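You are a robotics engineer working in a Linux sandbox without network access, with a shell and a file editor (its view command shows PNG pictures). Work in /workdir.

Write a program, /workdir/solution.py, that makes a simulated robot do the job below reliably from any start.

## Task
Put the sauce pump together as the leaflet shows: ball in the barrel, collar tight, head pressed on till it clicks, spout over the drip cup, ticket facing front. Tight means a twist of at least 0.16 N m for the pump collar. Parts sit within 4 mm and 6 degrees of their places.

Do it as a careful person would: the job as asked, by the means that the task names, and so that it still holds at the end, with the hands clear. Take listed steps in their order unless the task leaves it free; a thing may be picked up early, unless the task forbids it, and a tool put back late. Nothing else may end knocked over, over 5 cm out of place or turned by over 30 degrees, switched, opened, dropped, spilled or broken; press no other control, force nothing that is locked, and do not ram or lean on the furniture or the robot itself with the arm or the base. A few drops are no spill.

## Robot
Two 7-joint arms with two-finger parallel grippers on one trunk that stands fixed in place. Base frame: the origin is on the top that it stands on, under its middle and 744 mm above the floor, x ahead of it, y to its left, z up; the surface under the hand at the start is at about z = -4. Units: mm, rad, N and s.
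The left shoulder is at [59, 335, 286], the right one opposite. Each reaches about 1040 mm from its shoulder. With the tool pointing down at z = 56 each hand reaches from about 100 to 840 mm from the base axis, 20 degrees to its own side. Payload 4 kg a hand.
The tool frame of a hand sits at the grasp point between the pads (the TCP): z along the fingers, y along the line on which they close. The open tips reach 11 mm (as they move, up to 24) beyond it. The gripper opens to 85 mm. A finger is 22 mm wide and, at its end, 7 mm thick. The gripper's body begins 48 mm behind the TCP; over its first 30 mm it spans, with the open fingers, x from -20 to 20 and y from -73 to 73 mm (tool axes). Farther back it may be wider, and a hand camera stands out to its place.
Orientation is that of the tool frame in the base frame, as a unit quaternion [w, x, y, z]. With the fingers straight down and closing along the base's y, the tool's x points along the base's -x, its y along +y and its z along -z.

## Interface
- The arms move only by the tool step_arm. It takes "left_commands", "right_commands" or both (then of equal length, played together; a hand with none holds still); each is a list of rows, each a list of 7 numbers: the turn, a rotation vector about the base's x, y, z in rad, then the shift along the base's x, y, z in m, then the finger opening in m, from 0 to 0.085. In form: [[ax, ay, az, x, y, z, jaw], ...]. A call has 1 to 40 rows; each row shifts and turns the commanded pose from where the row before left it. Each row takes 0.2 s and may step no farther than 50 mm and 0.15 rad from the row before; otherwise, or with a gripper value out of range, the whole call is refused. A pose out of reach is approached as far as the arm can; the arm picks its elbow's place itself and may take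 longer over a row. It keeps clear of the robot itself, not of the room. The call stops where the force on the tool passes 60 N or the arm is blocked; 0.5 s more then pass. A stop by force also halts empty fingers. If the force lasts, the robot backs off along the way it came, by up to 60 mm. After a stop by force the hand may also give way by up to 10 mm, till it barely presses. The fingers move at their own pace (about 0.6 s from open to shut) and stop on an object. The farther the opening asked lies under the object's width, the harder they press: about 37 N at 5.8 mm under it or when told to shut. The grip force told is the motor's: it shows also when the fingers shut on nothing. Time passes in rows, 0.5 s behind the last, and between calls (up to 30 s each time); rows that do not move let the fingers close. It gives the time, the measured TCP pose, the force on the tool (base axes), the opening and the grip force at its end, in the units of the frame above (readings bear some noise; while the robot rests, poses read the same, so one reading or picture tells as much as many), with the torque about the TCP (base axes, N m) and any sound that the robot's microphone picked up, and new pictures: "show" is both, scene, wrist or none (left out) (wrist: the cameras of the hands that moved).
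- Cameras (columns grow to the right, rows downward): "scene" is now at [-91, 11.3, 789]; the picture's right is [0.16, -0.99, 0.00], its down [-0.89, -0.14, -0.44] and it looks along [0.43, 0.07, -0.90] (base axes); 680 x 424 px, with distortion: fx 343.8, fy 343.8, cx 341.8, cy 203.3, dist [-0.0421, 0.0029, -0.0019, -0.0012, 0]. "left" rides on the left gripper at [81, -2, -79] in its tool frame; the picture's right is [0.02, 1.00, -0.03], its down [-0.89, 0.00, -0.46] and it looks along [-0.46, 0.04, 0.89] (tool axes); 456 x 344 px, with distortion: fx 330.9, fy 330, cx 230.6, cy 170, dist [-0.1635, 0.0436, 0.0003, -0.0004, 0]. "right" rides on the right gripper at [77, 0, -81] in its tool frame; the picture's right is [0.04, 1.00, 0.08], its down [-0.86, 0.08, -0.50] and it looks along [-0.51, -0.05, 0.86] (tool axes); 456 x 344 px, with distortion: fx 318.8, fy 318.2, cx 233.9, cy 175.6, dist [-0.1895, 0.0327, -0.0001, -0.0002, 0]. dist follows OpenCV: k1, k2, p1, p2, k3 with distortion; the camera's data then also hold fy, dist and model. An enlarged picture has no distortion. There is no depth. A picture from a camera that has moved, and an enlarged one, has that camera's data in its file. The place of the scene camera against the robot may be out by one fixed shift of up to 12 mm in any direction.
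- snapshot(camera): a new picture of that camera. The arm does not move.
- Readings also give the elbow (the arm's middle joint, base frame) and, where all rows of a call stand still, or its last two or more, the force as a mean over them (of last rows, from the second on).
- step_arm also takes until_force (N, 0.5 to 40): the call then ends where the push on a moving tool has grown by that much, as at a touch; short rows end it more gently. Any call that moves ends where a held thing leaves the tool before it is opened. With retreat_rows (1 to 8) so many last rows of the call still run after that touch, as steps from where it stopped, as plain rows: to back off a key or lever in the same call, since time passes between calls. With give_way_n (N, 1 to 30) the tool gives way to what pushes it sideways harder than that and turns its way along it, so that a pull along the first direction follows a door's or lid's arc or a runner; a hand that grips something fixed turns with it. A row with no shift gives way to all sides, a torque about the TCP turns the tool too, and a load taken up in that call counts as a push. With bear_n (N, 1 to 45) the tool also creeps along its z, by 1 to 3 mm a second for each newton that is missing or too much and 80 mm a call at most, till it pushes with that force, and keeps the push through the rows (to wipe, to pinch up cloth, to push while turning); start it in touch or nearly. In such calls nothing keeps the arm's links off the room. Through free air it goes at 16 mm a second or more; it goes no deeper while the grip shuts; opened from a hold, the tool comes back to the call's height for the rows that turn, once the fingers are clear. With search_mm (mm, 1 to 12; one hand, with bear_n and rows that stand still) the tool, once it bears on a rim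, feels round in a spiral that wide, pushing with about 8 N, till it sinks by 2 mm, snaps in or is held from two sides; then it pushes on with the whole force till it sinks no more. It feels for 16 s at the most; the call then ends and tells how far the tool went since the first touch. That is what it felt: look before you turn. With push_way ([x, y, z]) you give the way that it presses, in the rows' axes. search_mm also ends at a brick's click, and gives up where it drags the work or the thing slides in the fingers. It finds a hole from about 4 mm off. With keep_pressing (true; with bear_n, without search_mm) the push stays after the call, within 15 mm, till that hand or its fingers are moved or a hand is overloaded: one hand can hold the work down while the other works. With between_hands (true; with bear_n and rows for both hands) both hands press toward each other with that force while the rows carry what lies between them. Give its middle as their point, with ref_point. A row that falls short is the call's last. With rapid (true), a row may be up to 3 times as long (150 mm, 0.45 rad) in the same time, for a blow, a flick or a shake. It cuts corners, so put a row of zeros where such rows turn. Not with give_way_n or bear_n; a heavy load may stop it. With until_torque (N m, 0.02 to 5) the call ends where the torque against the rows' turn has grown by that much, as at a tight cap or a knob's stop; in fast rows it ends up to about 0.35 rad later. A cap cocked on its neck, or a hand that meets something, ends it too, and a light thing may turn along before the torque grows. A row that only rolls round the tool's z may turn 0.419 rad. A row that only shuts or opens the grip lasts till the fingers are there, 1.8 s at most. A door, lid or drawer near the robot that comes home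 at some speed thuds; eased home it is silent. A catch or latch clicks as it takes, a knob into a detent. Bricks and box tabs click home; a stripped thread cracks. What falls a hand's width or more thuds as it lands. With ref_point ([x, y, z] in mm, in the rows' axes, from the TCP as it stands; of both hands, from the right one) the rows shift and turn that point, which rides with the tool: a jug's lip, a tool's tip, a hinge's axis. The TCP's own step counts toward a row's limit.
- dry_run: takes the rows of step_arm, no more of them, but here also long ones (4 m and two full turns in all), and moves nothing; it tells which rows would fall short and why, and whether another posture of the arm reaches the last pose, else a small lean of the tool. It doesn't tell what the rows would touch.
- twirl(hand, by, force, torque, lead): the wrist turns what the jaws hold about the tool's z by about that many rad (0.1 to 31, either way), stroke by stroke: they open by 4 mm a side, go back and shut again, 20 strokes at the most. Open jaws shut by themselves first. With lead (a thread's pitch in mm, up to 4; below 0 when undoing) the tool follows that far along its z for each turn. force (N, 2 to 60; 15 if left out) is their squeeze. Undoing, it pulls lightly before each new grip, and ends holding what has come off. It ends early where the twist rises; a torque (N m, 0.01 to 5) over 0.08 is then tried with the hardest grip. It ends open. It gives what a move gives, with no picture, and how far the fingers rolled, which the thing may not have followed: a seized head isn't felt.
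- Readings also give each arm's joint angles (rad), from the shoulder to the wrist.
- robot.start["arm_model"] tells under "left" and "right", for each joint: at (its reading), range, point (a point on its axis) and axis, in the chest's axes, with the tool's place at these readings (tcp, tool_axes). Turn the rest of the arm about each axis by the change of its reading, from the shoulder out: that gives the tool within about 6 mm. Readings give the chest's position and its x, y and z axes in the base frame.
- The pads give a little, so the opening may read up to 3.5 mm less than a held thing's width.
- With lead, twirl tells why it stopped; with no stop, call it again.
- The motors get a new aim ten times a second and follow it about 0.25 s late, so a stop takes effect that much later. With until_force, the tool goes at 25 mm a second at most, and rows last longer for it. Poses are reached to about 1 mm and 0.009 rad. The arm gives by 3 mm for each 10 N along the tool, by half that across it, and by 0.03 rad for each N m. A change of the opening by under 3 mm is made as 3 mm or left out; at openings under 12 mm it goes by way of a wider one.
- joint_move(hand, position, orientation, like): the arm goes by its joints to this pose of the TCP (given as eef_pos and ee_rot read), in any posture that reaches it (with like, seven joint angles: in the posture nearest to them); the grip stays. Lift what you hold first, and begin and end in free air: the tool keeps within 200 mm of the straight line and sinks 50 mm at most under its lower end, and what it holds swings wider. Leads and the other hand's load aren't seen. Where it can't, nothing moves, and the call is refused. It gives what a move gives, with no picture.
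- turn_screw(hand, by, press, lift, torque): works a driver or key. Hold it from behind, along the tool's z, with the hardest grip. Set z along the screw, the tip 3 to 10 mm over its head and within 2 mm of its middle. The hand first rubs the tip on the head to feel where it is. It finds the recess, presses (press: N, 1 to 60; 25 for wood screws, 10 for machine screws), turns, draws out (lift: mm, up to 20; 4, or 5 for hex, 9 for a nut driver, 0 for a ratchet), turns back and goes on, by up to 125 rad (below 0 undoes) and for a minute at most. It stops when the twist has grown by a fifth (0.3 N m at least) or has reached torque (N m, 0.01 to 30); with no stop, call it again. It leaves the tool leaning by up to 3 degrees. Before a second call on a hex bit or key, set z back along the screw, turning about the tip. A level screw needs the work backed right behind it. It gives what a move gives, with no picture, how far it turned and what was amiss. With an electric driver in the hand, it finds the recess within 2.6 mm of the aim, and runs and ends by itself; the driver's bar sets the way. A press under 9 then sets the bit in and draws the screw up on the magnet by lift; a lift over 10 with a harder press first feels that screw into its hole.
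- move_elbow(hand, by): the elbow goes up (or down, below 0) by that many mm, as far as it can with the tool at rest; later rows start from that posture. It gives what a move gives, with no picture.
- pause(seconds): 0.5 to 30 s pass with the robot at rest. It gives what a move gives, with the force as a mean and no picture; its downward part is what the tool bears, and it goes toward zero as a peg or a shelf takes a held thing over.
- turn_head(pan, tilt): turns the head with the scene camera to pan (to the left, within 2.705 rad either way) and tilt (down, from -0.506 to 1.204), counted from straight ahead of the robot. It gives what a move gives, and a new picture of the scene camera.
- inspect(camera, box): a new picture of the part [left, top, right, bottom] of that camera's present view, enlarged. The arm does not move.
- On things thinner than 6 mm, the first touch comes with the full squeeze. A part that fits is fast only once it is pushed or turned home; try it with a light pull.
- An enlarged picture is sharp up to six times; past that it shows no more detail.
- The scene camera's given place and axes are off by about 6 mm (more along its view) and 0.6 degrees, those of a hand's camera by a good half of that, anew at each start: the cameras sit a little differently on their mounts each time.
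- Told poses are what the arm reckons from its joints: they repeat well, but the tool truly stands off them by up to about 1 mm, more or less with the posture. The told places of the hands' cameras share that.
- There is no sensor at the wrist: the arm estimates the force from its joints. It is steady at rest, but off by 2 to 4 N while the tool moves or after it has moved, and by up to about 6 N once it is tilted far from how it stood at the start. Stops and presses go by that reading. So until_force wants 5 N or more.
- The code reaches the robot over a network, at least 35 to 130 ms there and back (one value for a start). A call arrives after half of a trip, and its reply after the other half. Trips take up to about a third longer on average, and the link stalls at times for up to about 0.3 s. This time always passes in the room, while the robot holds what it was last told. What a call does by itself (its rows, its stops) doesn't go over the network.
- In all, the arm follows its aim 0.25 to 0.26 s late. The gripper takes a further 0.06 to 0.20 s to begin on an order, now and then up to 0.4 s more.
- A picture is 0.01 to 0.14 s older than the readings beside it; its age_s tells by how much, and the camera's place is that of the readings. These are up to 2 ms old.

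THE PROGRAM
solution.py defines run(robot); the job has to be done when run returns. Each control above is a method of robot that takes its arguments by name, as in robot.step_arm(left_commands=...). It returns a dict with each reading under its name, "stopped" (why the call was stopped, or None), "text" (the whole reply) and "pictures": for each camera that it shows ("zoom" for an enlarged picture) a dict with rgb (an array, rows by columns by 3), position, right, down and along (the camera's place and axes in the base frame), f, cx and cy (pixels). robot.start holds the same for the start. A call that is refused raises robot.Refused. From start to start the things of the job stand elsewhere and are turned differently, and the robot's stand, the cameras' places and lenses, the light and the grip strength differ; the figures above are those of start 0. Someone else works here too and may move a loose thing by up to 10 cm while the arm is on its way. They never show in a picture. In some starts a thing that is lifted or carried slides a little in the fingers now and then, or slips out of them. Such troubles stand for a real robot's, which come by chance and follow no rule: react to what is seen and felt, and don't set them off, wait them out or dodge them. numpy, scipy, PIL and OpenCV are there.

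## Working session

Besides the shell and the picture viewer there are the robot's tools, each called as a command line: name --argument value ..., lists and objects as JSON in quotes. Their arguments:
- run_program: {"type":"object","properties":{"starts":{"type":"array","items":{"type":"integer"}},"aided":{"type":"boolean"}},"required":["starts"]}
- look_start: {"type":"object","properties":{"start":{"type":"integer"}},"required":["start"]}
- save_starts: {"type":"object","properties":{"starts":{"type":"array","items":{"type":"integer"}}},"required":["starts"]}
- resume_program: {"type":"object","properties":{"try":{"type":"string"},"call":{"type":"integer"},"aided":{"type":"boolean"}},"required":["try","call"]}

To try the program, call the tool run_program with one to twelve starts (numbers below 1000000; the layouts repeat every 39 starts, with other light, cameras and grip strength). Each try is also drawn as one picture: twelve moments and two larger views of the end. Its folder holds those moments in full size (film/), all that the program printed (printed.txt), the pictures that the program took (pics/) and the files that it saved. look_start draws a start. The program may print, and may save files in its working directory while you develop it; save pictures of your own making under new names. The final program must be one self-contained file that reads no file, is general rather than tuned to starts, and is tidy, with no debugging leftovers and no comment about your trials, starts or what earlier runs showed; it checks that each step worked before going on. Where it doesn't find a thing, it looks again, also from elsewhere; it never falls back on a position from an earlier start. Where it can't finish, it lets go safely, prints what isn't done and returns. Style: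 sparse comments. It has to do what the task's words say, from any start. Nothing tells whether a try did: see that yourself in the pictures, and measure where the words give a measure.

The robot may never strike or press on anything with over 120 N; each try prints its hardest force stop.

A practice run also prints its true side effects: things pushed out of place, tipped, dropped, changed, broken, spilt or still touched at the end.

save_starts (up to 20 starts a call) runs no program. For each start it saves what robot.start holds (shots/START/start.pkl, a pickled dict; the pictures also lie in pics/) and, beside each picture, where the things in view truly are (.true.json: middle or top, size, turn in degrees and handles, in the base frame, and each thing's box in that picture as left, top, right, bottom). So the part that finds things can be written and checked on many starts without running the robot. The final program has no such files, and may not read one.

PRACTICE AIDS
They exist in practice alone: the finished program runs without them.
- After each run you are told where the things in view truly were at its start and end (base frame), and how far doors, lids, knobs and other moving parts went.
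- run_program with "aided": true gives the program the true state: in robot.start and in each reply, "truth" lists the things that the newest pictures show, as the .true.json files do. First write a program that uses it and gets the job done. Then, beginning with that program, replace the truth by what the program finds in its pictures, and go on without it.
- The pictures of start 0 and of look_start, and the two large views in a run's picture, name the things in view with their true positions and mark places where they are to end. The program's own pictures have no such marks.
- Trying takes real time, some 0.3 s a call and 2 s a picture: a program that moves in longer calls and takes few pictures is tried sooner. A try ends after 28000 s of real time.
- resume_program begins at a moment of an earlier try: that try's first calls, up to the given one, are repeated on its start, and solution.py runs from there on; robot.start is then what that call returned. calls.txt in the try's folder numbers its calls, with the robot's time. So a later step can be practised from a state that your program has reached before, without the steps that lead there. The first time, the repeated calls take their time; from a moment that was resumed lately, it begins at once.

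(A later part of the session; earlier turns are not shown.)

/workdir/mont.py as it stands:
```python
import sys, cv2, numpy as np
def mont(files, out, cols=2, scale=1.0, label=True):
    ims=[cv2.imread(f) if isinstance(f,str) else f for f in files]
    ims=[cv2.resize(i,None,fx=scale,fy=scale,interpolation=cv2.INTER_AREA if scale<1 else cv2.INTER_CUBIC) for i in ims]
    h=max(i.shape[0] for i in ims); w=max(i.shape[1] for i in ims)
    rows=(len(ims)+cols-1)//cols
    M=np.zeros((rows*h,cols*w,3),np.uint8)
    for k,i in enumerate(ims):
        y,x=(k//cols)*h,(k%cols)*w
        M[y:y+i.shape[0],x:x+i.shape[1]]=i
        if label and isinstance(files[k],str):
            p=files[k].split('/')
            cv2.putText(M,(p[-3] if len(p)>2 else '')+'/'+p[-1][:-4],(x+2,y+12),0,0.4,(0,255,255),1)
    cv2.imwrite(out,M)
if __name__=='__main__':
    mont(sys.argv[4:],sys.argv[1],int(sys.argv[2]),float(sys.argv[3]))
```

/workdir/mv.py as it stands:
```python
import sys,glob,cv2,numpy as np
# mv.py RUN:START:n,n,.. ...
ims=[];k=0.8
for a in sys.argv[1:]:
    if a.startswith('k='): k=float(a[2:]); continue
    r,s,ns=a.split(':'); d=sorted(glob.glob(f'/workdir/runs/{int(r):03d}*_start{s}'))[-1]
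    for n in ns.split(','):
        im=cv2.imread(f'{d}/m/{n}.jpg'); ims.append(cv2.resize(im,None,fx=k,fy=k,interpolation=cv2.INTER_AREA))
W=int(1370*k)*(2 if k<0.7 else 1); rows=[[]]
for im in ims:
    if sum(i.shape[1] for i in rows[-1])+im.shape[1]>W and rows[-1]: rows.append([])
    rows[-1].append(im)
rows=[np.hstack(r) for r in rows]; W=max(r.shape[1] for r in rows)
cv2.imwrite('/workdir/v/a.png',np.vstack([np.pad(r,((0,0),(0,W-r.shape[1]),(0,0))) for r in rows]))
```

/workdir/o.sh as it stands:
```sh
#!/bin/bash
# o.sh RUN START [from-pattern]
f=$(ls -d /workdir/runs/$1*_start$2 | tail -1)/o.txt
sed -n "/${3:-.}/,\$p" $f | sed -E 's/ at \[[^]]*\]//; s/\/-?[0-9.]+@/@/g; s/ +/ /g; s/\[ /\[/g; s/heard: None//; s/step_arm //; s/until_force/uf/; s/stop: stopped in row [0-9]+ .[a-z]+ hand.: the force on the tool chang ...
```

```bash
cd /workdir && W=150 ./o.sh 035 6 | head -120
```

```text
[473 0s 219r] STEP head
[473 0s 219r] miss head 419.3 -187.0 38.5
[475 0s 220r] plan head 0.1r left cost 6.2 grip 3.2 tilt 24 roll -0.1
[485 564s 236r] m1 head 0.87 s0.85@0.5 l0.89@0.7 tilt 0.5 err [5.7 -1.1 0.7]
[487 568s 239r] left {'uf': 8.0} pos [227.6, -259.5, 26.9] F [-0.9, -0.3, 5.0] open 47.2 stop: 
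[491 572s 243r] left {} pos [219.6, -251.3, 182.0] F [0.7, 0.7, 2.7] open 26.8 stop: stopped in row 5 (left hand): the held thing left the tool; the c
[491 572s 243r] PRINT Trouble with the head: the left hand did not arrive (stopped in row 5 (left hand): the held thing left the tool; the commanded p
[494 573s 245r] m2 head 0.02 s0.00@1.0 r0.00@1.0 tilt 1.2 err [100.7 334.8 190.4]
[513 584s 267r] m3 head 0.42 s0.52@1.0 l0.35@1.0 tilt 1.6 err [-5.8 -0.7 1.1]
[517 596s 273r] m4 head 0.29 s0.51@0.9 l0.19@0.9 tilt 1.1 err [-5.3 -0.1 3.6]
[519 596s 280r] m5 head 0.34 s0.33@0.9 l0.34@0.9 tilt 176.3 err [-1.7 -2. 4.1]
[523 602s 282r] m6 head 0.36 s0.35@0.9 l0.37@0.9 tilt 174.0 err [-2.1 -3.3 3.2]
[525 602s 284r] m7 head 0.22 s0.29@0.9 l0.17@0.9 tilt 177.1 err [-4.5 0.3 5.5]
[527 602s 290r] m8 head 0.41 s0.43@0.9 l0.39@0.9 tilt 88.2 err [6.4 -0.9 5.6]
[531 608s 293r] m9 head 0.40 s0.41@1.0 l0.38@0.9 tilt 87.6 err [6.7 -0.4 5.9]
[533 608s 299r] m10 head 0.77 s0.83@1.0 l0.74@0.9 tilt 92.4 err [-3.3 0.1 5.7]
[533 608s 299r] miss head 380.3 -197.0 110.0
[535 608s 301r] plan head 0.5r NONE
[535 608s 301r] plan head 0.1r right cost 84.0 grip 61.3 tilt 12 roll 0.7
[543 629s 316r] m11 head 0.66 s0.78@0.7 l0.60@1.0 r0.72@0.9 tilt 93.0 err [-3.1 -0. 5.6]
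[545 634s 319r] right {'uf': 8.0} pos [275.3, -209.3, 20.4] F [0.0, 0.6, 0.4] open 22.4 stop: 
[547 637s 323r] plan head 0.0r NONE
[547 637s 323r] plan head 0.0r NONE
[547 637s 323r] plan head 0.0r NONE
[547 637s 323r] plan head 0.0r NONE
[547 637s 323r] plan head 0.0r NONE
[547 637s 323r] plan head 0.0r NONE
[547 637s 323r] plan head 0.0r NONE
[547 637s 323r] plan head 0.0r NONE
[550 646s 335r] right {'uf': 6.0} pos [430.5, 333.7, 23.2] F [1.1, 0.0, 0.6] open 9.6 stop: 
[555 650s 340r] m12 head 0.03 s0.63@0.5 l0.01@1.0 r0.14@0.9 tilt 37.6 err [-6.8 -8.1 7.1]
[562 657s 346r] m13 head 0.13 s0.09@1.0 l0.11@1.0 r0.19@1.0 tilt 36.6 err [-0.1 -8.7 8. ]
[580 668s 370r] m14 head 0.19 s0.62@1.0 l0.08@1.0 tilt 1.9 err [-0.1 -3.9 2.1]
[582 668s 377r] m15 head 0.27 s0.33@1.0 l0.24@1.0 tilt 177.7 err [4.6 -1.7 3.1]
[584 668s 384r] m16 head 0.34 s0.31@1.0 l0.33@1.0 tilt 87.8 err [5.8 6.4 4.6]
[588 686s 390r] m17 head 0.36 s0.35@1.0 l0.34@0.9 tilt 87.2 err [4.4 5.3 5.7]
[590 686s 391r] m18 head 0.13 s0.23@1.0 l0.07@0.9 tilt 90.8 err [-7.1 -6.2 9.6]
[592 686s 398r] m19 head 0.72 s0.82@1.0 l0.68@0.9 tilt 92.1 err [-0.8 -3.5 2.8]
[592 686s 398r] miss head 241.3 -199.8 92.1
[594 686s 400r] plan head 0.4r NONE
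[594 686s 400r] plan head 0.0r left cost 37.9 grip 2.7 tilt 12 roll 1.0
[599 697s 406r] m20 head 0.72 s0.81@0.9 l0.70@1.0 tilt 93.2 err [-0.3 -2. 4.8]
[601 701s 409r] left {'uf': 8.0} pos [378.4, 377.4, 18.7] F [0.6, 0.8, 3.2] open 22.8 stop: 
[603 704s 413r] plan head 0.0r NONE
[603 704s 413r] plan head 0.0r NONE
[603 704s 413r] plan head 0.0r NONE
[603 704s 413r] plan head 0.0r NONE
[603 704s 413r] plan head 0.0r NONE
[603 704s 413r] plan head 0.0r NONE
[603 704s 413r] plan head 0.0r NONE
[603 704s 413r] plan head 0.0r NONE
[603 704s 413r] plan head 0.0r NONE
[603 704s 413r] plan head 0.0r NONE
[603 704s 413r] plan head 0.0r NONE
[606 709s 419r] left {'uf': 6.0} pos [570.1, 555.6, 15.2] F [2.6, -2.3, 6.3] open 8.8 stop: 
[611 713s 424r] m21 head 0.20 s0.30@0.9 l0.26@0.9 r0.08@0.9 tilt 46.7 err [-8.8 -7.1 12.8]
[618 720s 431r] m22 head 0.13 s0.26@0.9 l0.11@1.0 r0.07@0.9 tilt 47.5 err [-5.2 -8.9 9.4]
[619 720s 432r] DRY left hand would fall short: row 18, 19 (row 18: joint 6, 7 at its end (1 is at the shoulder); short by 10.0 mm and 0.052 rad; anot
[620 720s 432r] DRY left hand would fall short: row 10, 11 (row 10: joint 6, 7 at its end (1 is at the shoulder); short by 60.0 mm and 0.262 rad; anot
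[621 720s 433r] DRY left hand would fall short: row 9, 10, 11, 12 (row 9: joint 6, 7 at its end (1 is at the shoulder); short by 13.0 mm and 0.07 rad;
[622 720s 433r] DRY left hand would fall short: row 9, 10, 11, 12 (row 9: joint 6, 7 at its end (1 is at the shoulder); short by 55.0 mm and 0.262 rad
[643 742s 467r] m23 head 0.32 s0.37@1.0 l0.58@0.8 r0.17@1.0 tilt 3.2 err [-0.5 -0.5 2.2]
[648 752s 472r] m24 head 0.22 s0.37@1.0 l0.20@0.9 r0.18@1.0 tilt 4.1 err [0. -0.3 2. ]
[651 752s 474r] m25 head 0.17 s0.32@1.0 l0.11@0.9 r0.20@1.0 tilt 1.7 err [-2.4 -1.7 1.2]
[654 752s 481r] m26 head 0.18 s0.14@1.0 l0.36@0.8 r0.14@1.0 tilt 178.0 err [-1.5 -3. 2. ]
[657 752s 488r] m27 head 0.30 s0.34@1.0 l0.35@0.9 r0.21@1.0 tilt 87.2 err [5.3 -1. 5.1]
[662 762s 491r] m28 head 0.32 s0.35@1.0 l0.39@0.9 r0.20@1.0 tilt 87.2 err [5.9 -0.9 5.5]
[665 762s 498r] m29 head 0.49 s0.46@1.0 l0.69@0.9 r0.37@1.0 tilt 92.5 err [-2.7 -1.5 5.1]
[668 762s 552r] settle s1 53cpu 3
[671 762s 572r] m30 head 0.72 s0.80@1.0 l0.74@0.9 r0.66@1.0 tilt 93.1 err [-2.5 -0.9 5.4]
[671 762s 572r] miss head 417.6 -197.4 107.7
[673 762s 573r] plan head 0.4r NONE
[673 762s 573r] plan head 0.0r left cost 6.4 grip 3.7 tilt 24 roll -0.4
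[679 802s 579r] m31 head 0.71 s0.81@1.0 l0.73@0.9 r0.64@1.0 tilt 93.3 err [-1.7 -0.1 5.2]
[681 807s 582r] left {'uf': 8.0} pos [604.1, 568.2, 20.5] F [-2.2, 2.3, 2.1] open 22.8 stop: 
[683 810s 585r] plan head 0.0r right cost 4.1 grip 1.3 tilt 17 roll -0.4
[686 815s 591r] left {'uf': 6.0} pos [454.5, 397.2, 15.2] F [-0.3, -0.4, 6.1] open 9.2 stop: 
[690 819s 596r] m32 head 0.82 s0.83@1.0 l0.81@1.0 tilt 8.3 err [-2.4 -2.3 2. ]
[690 819s 596r] miss head 210.9 -185.1 114.8
[692 819s 597r] plan head 0.0r right cost 4.2 grip 1.3 tilt 14 roll -0.6
[703 842s 614r] m33 head 0.80 s0.84@0.6 l0.78@0.9 r0.92@0.9 tilt 2.0 err [-1.5 -3.8 1.2]
[703 842s 615r] plan head 0.0r right cost 3.0 grip 1.3 tilt 12 roll -0.7
[708 844s 618r] m34 head 0.81 s0.88@0.5 l0.77@0.9 r0.92@0.9 tilt 0.3 err [-1.6 -3.6 0.4]
[710 847s 620r] right {'uf': 8.0} pos [390.5, 326.4, 26.3] F [-0.5, -0.4, 1.2] open 47.2 stop: 
[717 856s 633r] m35 head 0.73 s0.84@0.7 l0.67@0.9 r0.82@0.8 tilt 0.3 err [3.4 -4.4 -3.4]
[717 856s 634r] slide [-4.1 -0.1 3.3] [0.1 -0.1 0.6]
[721 858s 641r] m36 head 0.73 s0.82@0.7 l0.67@0.8 r0.82@0.8 tilt 0.7 err [2.7 -4.8 -2.9]
[721 858s 641r] slide [0.7 0.1 -0.8] [-0.2 0.3 -0.2]
[725 861s 648r] m37 head 0.73 s0.83@0.7 l0.68@0.8 r0.81@0.8 tilt 0.3 err [1.7 -3.3 -0.9]
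[725 861s 648r] slide [2.1 -0.4 -0.5] [0.5 -0.2 0.2]
[729 863s 656r] m38 head 0.74 s0.82@0.7 l0.68@0.8 r0.81@0.8 tilt 0.4 err [2.8 -3.9 -2. ]
[729 863s 656r] slide [-1.5 0.3 0.2] [-0.3 0.1 -0.1]
[733 866s 663r] m39 head 0.73 s0.79@0.7 l0.68@0.8 r0.81@0.8 tilt 0.5 err [1.4 -3.6 -1.6]
[733 866s 663r] slide [1.2 0.1 -0.9] [0.3 -0.3 0.2]
[733 866s 663r] PRINT Trouble with the head: the head does not line up.
[738 869s 673r] m40 head 0.74 s0.81@0.7 l0.69@0.8 r0.80@0.8 tilt 0.2 err [1.9 -3.5 -1.6]
[738 869s 673r] slide [-0.2 -0.2 0.3] [0.3 0.1 -0.1]
[740 873s 682r] right {'uf': 6.0} pos [397.7, 121.6, 223.1] F [0.7, -1.0, 1.2] open 32.8 TOUCH 
[740 873s 682r] GAP 7.132840963358916
[741 874s 684r] right {'uf': 6.0} pos [397.7, 121.7, 223.0] F [0.1, -2.0, 0.3] open 32.8 TOUCH 
[741 874s 684r] GAP 7.032840963358922
[742 875s 687r] right {'uf': 6.0} pos [397.7, 121.8, 222.9] F [-0.4, -0.2, -0.2] open 32.8 TOUCH 
[742 875s 687r] GAP 6.932840963358927
[743 877s 693r] right {'uf': 36} pos [394.6, 124.0, 201.5] F [-3.9, 3.8, 6.2] open 32.8 stop: 
[743 877s 693r] GAP -14.467159036641078
[747 878s 699r] m41 head 0.11 s0.13@0.8 l0.06@0.9 r0.37@0.7 tilt 7.6 err [-18.8 11.9 31.7]
[750 878s 705r] m42 head 0.78 s0.76@0.7 l0.80@0.7 r0.80@1.0 tilt 60.4 err [4.3 -4.5 -1.4]
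[753 885s 717r] miss head 17.1 -21.8 60.4
[755 885s 719r] plan head 0.1r right cost 3.8 grip 1.5 tilt 12 roll -1.7
[761 892s 727r] m43 head 0.00 s-0.00@0.8 l-0.00@1.0 r0.00@0.9 tilt 59.6 err [50.6 -78.6 137.7]
[768 898s 732r] m44 head 0.00 s0.00@0.9 l-0.00@0.9 r0.00@0.9 tilt 60.6 err [60.1 -80.8 128.5]
[788 910s 758r] m45 head 0.74 s0.86@1.0 l0.82@1.0 r0.16@0.3 tilt 4.1 err [0.5 -3.2 0.8]
[790 910s 759r] m46 head 0.71 s0.70@0.6 l0.71@0.6 tilt 2.5 err [57.3 -53.8 2.7]
[790 910s 761r] plan head 1.1r right cost 12.1 grip 5.5 tilt 16 roll 1.4
[798 932s 775r] m47 head 0.78 s0.83@0.6 l0.76@1.0 r0.83@0.8 tilt 4.3 err [1.4 -4.1 -0. ]
[800 936s 778r] right {'uf': 8.0} pos [351.8, 193.5, 30.9] F [-0.3, -0.2, 1.0] open 46.8 stop: 
[807 944s 790r] m48 head 0.66 s0.81@0.5 l0.67@0.8 r0.65@0.8 tilt 0.5 err [1.9 -3.1 0. ]
[807 944s 790r] slide [-0.9 0.1 -0.4] [0.6 -0.1 0.3]
[811 946s 799r] m49 head 0.64 s0.80@0.5 l0.68@0.8 r0.61@0.8 tilt 0.0 err [1.9 -3.6 0.2]
[811 946s 799r] slide [-0.3 -0.2 -0.3] [0.2 0. -0.1]
```

```bash
cd /workdir; ls runs | tail -40
```

```text
021_start0
022_start0
023_start0
024_start0
025_start0
025_start1
025_start2
026_start1
026_start2
026_start3
026_start4
026_start5
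026_start7
028_start2
028_start3
028_start4
028_start5
028_start6
028_start7
029_start10
029_start2
029_start3
029_start4
029_start5
029_start6
029_start7
029_start8
029_start9
030_start10
030_start11
030_start12
030_start13
030_start14
030_start6
030_start8
031_start8
032_start14
033_start6
034_start6
035_start6
```

```bash
cd /workdir && W=150 ./o.sh 035 6 | sed -n '121,$p' | grep -v "plan head 0.0r NONE" | cut -c1-140 | head -70
```

```text
[813 950s 809r] right {'uf': 6.0} pos [392.9, 124.2, 221.3] F [-0.3, 0.6, 1.1] open 33.2 TOUCH 
[813 950s 809r] GAP 7.413709351286116
[814 951s 813r] right {'uf': 6.0} pos [392.9, 124.6, 220.9] F [-0.1, 0.1, 1.0] open 33.2 TOUCH 
[814 951s 813r] GAP 7.01370935128611
[815 952s 816r] right {'uf': 6.0} pos [392.6, 124.8, 220.9] F [-0.1, -0.1, -0.1] open 33.2 TOUCH 
[815 952s 816r] GAP 7.01370935128611
[816 954s 822r] right {'uf': 36} pos [389.6, 127.6, 198.8] F [-0.8, 2.5, 1.7] open 33.2 stop: 
[816 954s 822r] GAP -15.086290648713884
[821 956s 831r] m50 head 0.07 s0.02@0.6 l0.00@0.8 r0.35@0.8 tilt 7.8 err [-14.7 8.1 27.2]
[824 956s 837r] m51 head 0.80 s0.78@0.5 l0.80@0.6 r0.82@1.0 tilt 56.5 err [4.4 -5.1 -0.8]
[829 962s 848r] m52 head -0.00 s0.00@0.6 l-0.00@1.0 r-0.00@1.0 tilt 56.4 err [64.6 -55.4 138. ]
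[836 968s 855r] m53 head -0.00 s0.00@0.9 l-0.00@0.9 r0.00@1.0 tilt 56.0 err [65.6 -65.8 132.2]
[854 975s 877r] m54 head 0.46 s0.82@0.8 l0.39@0.9 r0.38@0.6 tilt 5.2 err [0.7 1.2 -14.7]
[857 975s 886r] m55 head 0.58 s0.78@1.0 l0.52@1.0 r0.59@0.7 tilt 174.3 err [-1.8 1.1 -4.6]
[860 975s 894r] m56 head 0.25 s0.31@1.0 l0.24@0.9 r0.20@0.7 tilt 92.4 err [-5.1 -1.8 -10.8]
[863 975s 903r] m57 head 0.23 s0.44@0.9 l0.16@0.9 r0.23@0.7 tilt 89.6 err [4.8 0.4 -7.7]
[866 975s 965r] settle s2 61cpu 3
[869 975s 990r] m58 head 0.77 s0.82@1.0 l0.79@1.0 r0.72@0.7 tilt 169.2 err [-4.4 0.1 -0.6]
[869 975s 990r] miss head 142.5 -214.3 169.2
[871 975s 994r] plan head 1.9r NONE
[871 975s 996r] plan head 1.7r right cost 115.7 grip 11.3 tilt 12 roll 0.8
[878 1040s 1011r] m59 head 0.79 s0.76@0.7 l0.79@1.0 r0.88@0.7 tilt 169.2 err [-4.5 -0. 0.1]
[880 1045s 1015r] right {'uf': 8.0} pos [306.8, 235.3, 19.2] F [-0.4, 1.3, 0.3] open 39.2 stop: 
[882 1048s 1020r] plan head 0.9r NONE
[885 1056s 1029r] right {'uf': 6.0} pos [489.8, 337.7, 32.0] F [0.9, -0.5, 0.3] open 32.8 stop: 
[887 1059s 1033r] PRINT Trouble with the head: the right hand did not arrive (out of reach).
[887 1059s 1033r] miss head 248.7 -180.0 110.5
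[889 1059s 1035r] plan head 0.8r NONE
[889 1059s 1035r] plan head 0.1r left cost 6.6 grip 5.8 tilt 36 roll 0.0
[890 1059s 1037r] DRY right hand would fall short: row 1, 2, 3, 4, 5, 6, 7, 8 (row 1: the arm would meet the other arm; short by 11.0 mm and
[891 1059s 1038r] DRY right hand would fall short: row 2, 3, 4, 5, 6, 7, 8, 9 (row 2: the arm would meet the other arm; short by 21.0 mm and
[892 1059s 1038r] DRY right hand would fall short: row 1, 2, 3, 4, 5, 6, 7, 8 (row 1: the arm would meet the other arm; short by 11.0 mm and
[893 1059s 1039r] DRY right hand would fall short: row 2, 3, 4, 5, 6, 7, 8, 9 (row 2: the arm would meet the other arm; short by 21.0 mm and
[894 1063s 1041r] PRINT Trouble with the head: the right hand did not arrive (out of reach).
[894 1063s 1041r] miss head 248.7 -180.0 110.5
[896 1063s 1044r] plan head 0.8r NONE
[896 1063s 1044r] plan head 0.1r left cost 6.6 grip 5.8 tilt 36 roll 0.0
[897 1063s 1045r] DRY right hand would fall short: row 1, 2, 3, 4, 5, 6, 7, 8 (row 1: the arm would meet the other arm; short by 5.0 mm and 
[898 1063s 1046r] DRY right hand would fall short: row 1, 2, 3, 4, 5, 6, 7, 8 (row 1: the arm would meet the other arm; short by 15.0 mm and
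[899 1063s 1046r] DRY right hand would fall short: row 1, 2, 3, 4, 5, 6, 7, 8 (row 1: the arm would meet the other arm; short by 5.0 mm and 
[900 1063s 1047r] DRY right hand would fall short: row 1, 2, 3, 4, 5, 6, 7, 8 (row 1: the arm would meet the other arm; short by 15.0 mm and
[901 1066s 1048r] PRINT Trouble with the head: the right hand did not arrive (out of reach).
[901 1066s 1048r] miss head 248.7 -180.0 110.5
[903 1066s 1051r] plan head 0.8r NONE
[903 1066s 1051r] plan head 0.1r left cost 6.6 grip 5.8 tilt 36 roll 0.0
[904 1066s 1052r] DRY right hand would fall short: row 1, 2, 3, 4, 5, 6, 7, 8 (row 1: the arm would meet the other arm; short by 5.0 mm and 
[905 1066s 1053r] DRY right hand would fall short: row 1, 2, 3, 4, 5, 6, 7, 8 (row 1: the arm would meet the other arm; short by 15.0 mm and
[906 1066s 1054r] DRY right hand would fall short: row 1, 2, 3, 4, 5, 6, 7, 8 (row 1: the arm would meet the other arm; short by 5.0 mm and 
[907 1066s 1054r] DRY right hand would fall short: row 1, 2, 3, 4, 5, 6, 7, 8 (row 1: the arm would meet the other arm; short by 15.0 mm and
[908 1068s 1056r] PRINT Trouble with the head: the right hand did not arrive (out of reach).
[908 1068s 1056r] PRINT Stopped because the head could not be put in its place. Not done: head, cup, ticket.
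[909 1068s 1056r] DRY right hand would fall short: row 1, 2, 3, 4, 5, 6, 7, 8 (row 1: the arm would meet the other arm; short by 5.0 mm and 
[910 1068s 1057r] DRY right hand would fall short: row 1, 2, 3, 4, 5, 6, 7, 8 (row 1: the arm would meet the other arm; short by 15.0 mm and
[911 1068s 1058r] DRY right hand would fall short: row 1, 2, 3, 4, 5, 6, 7, 8 (row 1: the arm would meet the other arm; short by 5.0 mm and 
[912 1068s 1058r] DRY right hand would fall short: row 1, 2, 3, 4, 5, 6, 7, 8 (row 1: the arm would meet the other arm; short by 15.0 mm and
[913 1070s 1060r] END maxrss 318 cpu 225
```

```bash
cd /workdir && python3 mv.py k=1 035:6:39,40
```

```text
(no output)
```

View /workdir/v/a.png

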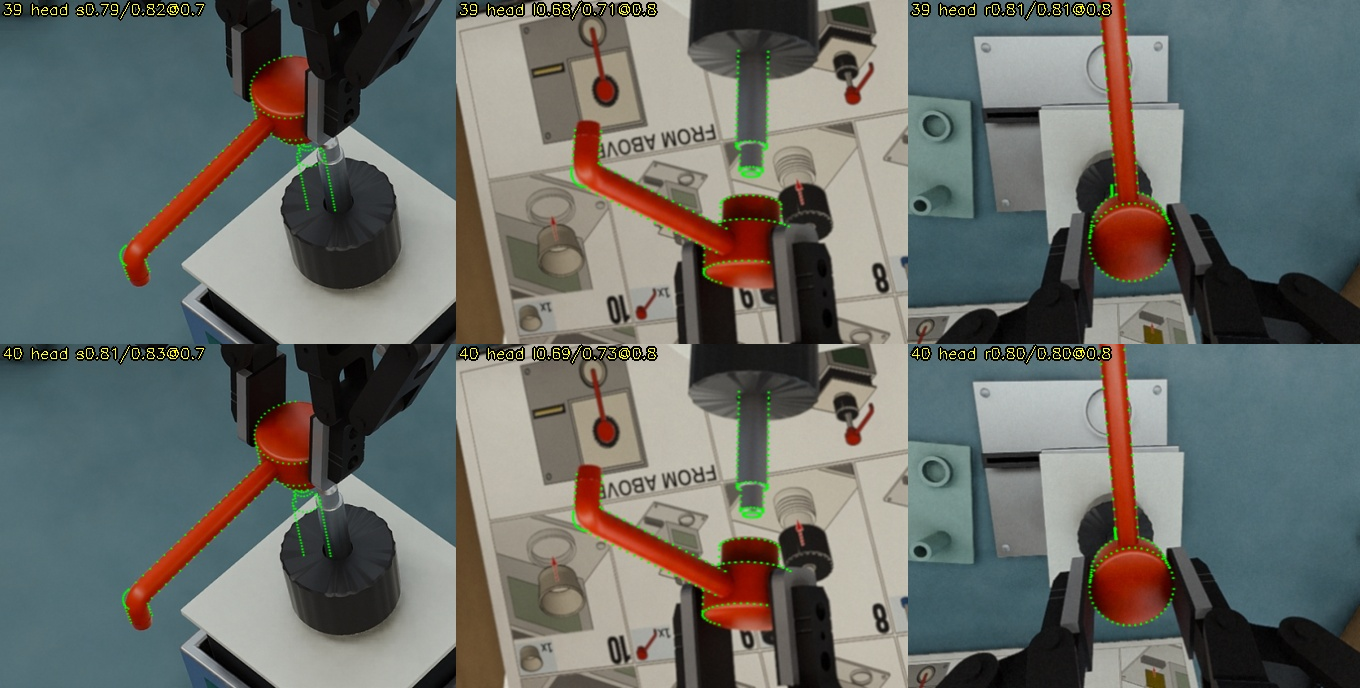

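```bash
cd /workdir && cat st.py dev.py mv.py; python3 mv.py k=0.7 035:6:35,36,48
```

```text
# load a pickled Job state offline
import sys,types,pickle,build,time
def load(f):
    m=types.ModuleType('<run_path>'); sys.modules['<run_path>']=m
    exec(compile(build.text(['/workdir/hooks.py']).replace("file=open('o.txt','a')","file=sys.stdout"),'sol','exec'),m.__dict__)
    return m,pickle.load(open(f,'rb'))[0]
import sys; sys.path.insert(0,'/workdir')
import glob as _g
for _f in sorted(_g.glob('/workdir/src/[0-9]*.py')): exec(compile(open(_f).read(),_f,'exec'))
import pickle,time,json,os,glob
from mont import mont
np.set_printoptions(precision=2,suppress=True,linewidth=170)
def overlay(pic,bodies,text='',k=1,col=(0,255,0)):
    im=cv2.cvtColor(np.clip(pic.image,0,255).astype(np.uint8),cv2.COLOR_RGB2BGR)
    im=cv2.resize(im,None,fx=k,fy=k,interpolation=cv2.INTER_CUBIC if k>=1 else cv2.INTER_AREA)
    for b in bodies:
        _,px,n=pic.outline(b)
        for p,q in zip((px+0.5)*k-0.5,n):
            t=np.array([q[1],-q[0]])*1.2
            cv2.line(im,tuple(np.round((p-t)*16).astype(int).tolist()),tuple(np.round((p+t)*16).astype(int).tolist()),col,1,cv2.LINE_8,4)
    cv2.putText(im,text,(2,12),0,0.45,(0,0,0),3);cv2.putText(im,text,(2,12),0,0.45,(0,255,255),1)
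    return im
class _L: pass
def undump(f):
    P,B,R=pickle.load(open(f,'rb')); L={}; out=[]
    def mk(n,at,sc):
        if n in SHAPES: return Body(n,SHAPES[n],at,sc)
        if n.endswith('hand'): return hand_model(n,R[n.split()[0]+'_opening']).moved(at)
    for d in P:
        p=Picture.__new__(Picture); p.__dict__.update(d); p._fields={}; p._paints={}; p.image=cv2.imdecode(d['image'],1)
        l=L.setdefault(d['lens'][0],_L()); l.name,l.fix=d['lens']; l.casts=[]; p.lens=l
        p.screens=[b for b in (mk(*s) for s in d['screens']) if b]; p.robot=[b for b in p.screens if 'hand' in b.name]; out.append(p)
    return out,[mk(*b) for b in B],R,list(L.values())
import sys,glob,cv2,numpy as np
# mv.py RUN:START:n,n,.. ...
ims=[];k=0.8
for a in sys.argv[1:]:
    if a.startswith('k='): k=float(a[2:]); continue
    r,s,ns=a.split(':'); d=sorted(glob.glob(f'/workdir/runs/{int(r):03d}*_start{s}'))[-1]
    for n in ns.split(','):
        im=cv2.imread(f'{d}/m/{n}.jpg'); ims.append(cv2.resize(im,None,fx=k,fy=k,interpolation=cv2.INTER_AREA))
W=int(1370*k)*(2 if k<0.7 else 1); rows=[[]]
for im in ims:
    if sum(i.shape[1] for i in rows[-1])+im.shape[1]>W and rows[-1]: rows.append([])
    rows[-1].append(im)
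rows=[np.hstack(r) for r in rows]; W=max(r.shape[1] for r in rows)
cv2.imwrite('/workdir/v/a.png',np.vstack([np.pad(r,((0,0),(0,W-r.shape[1]),(0,0))) for r in rows]))
```

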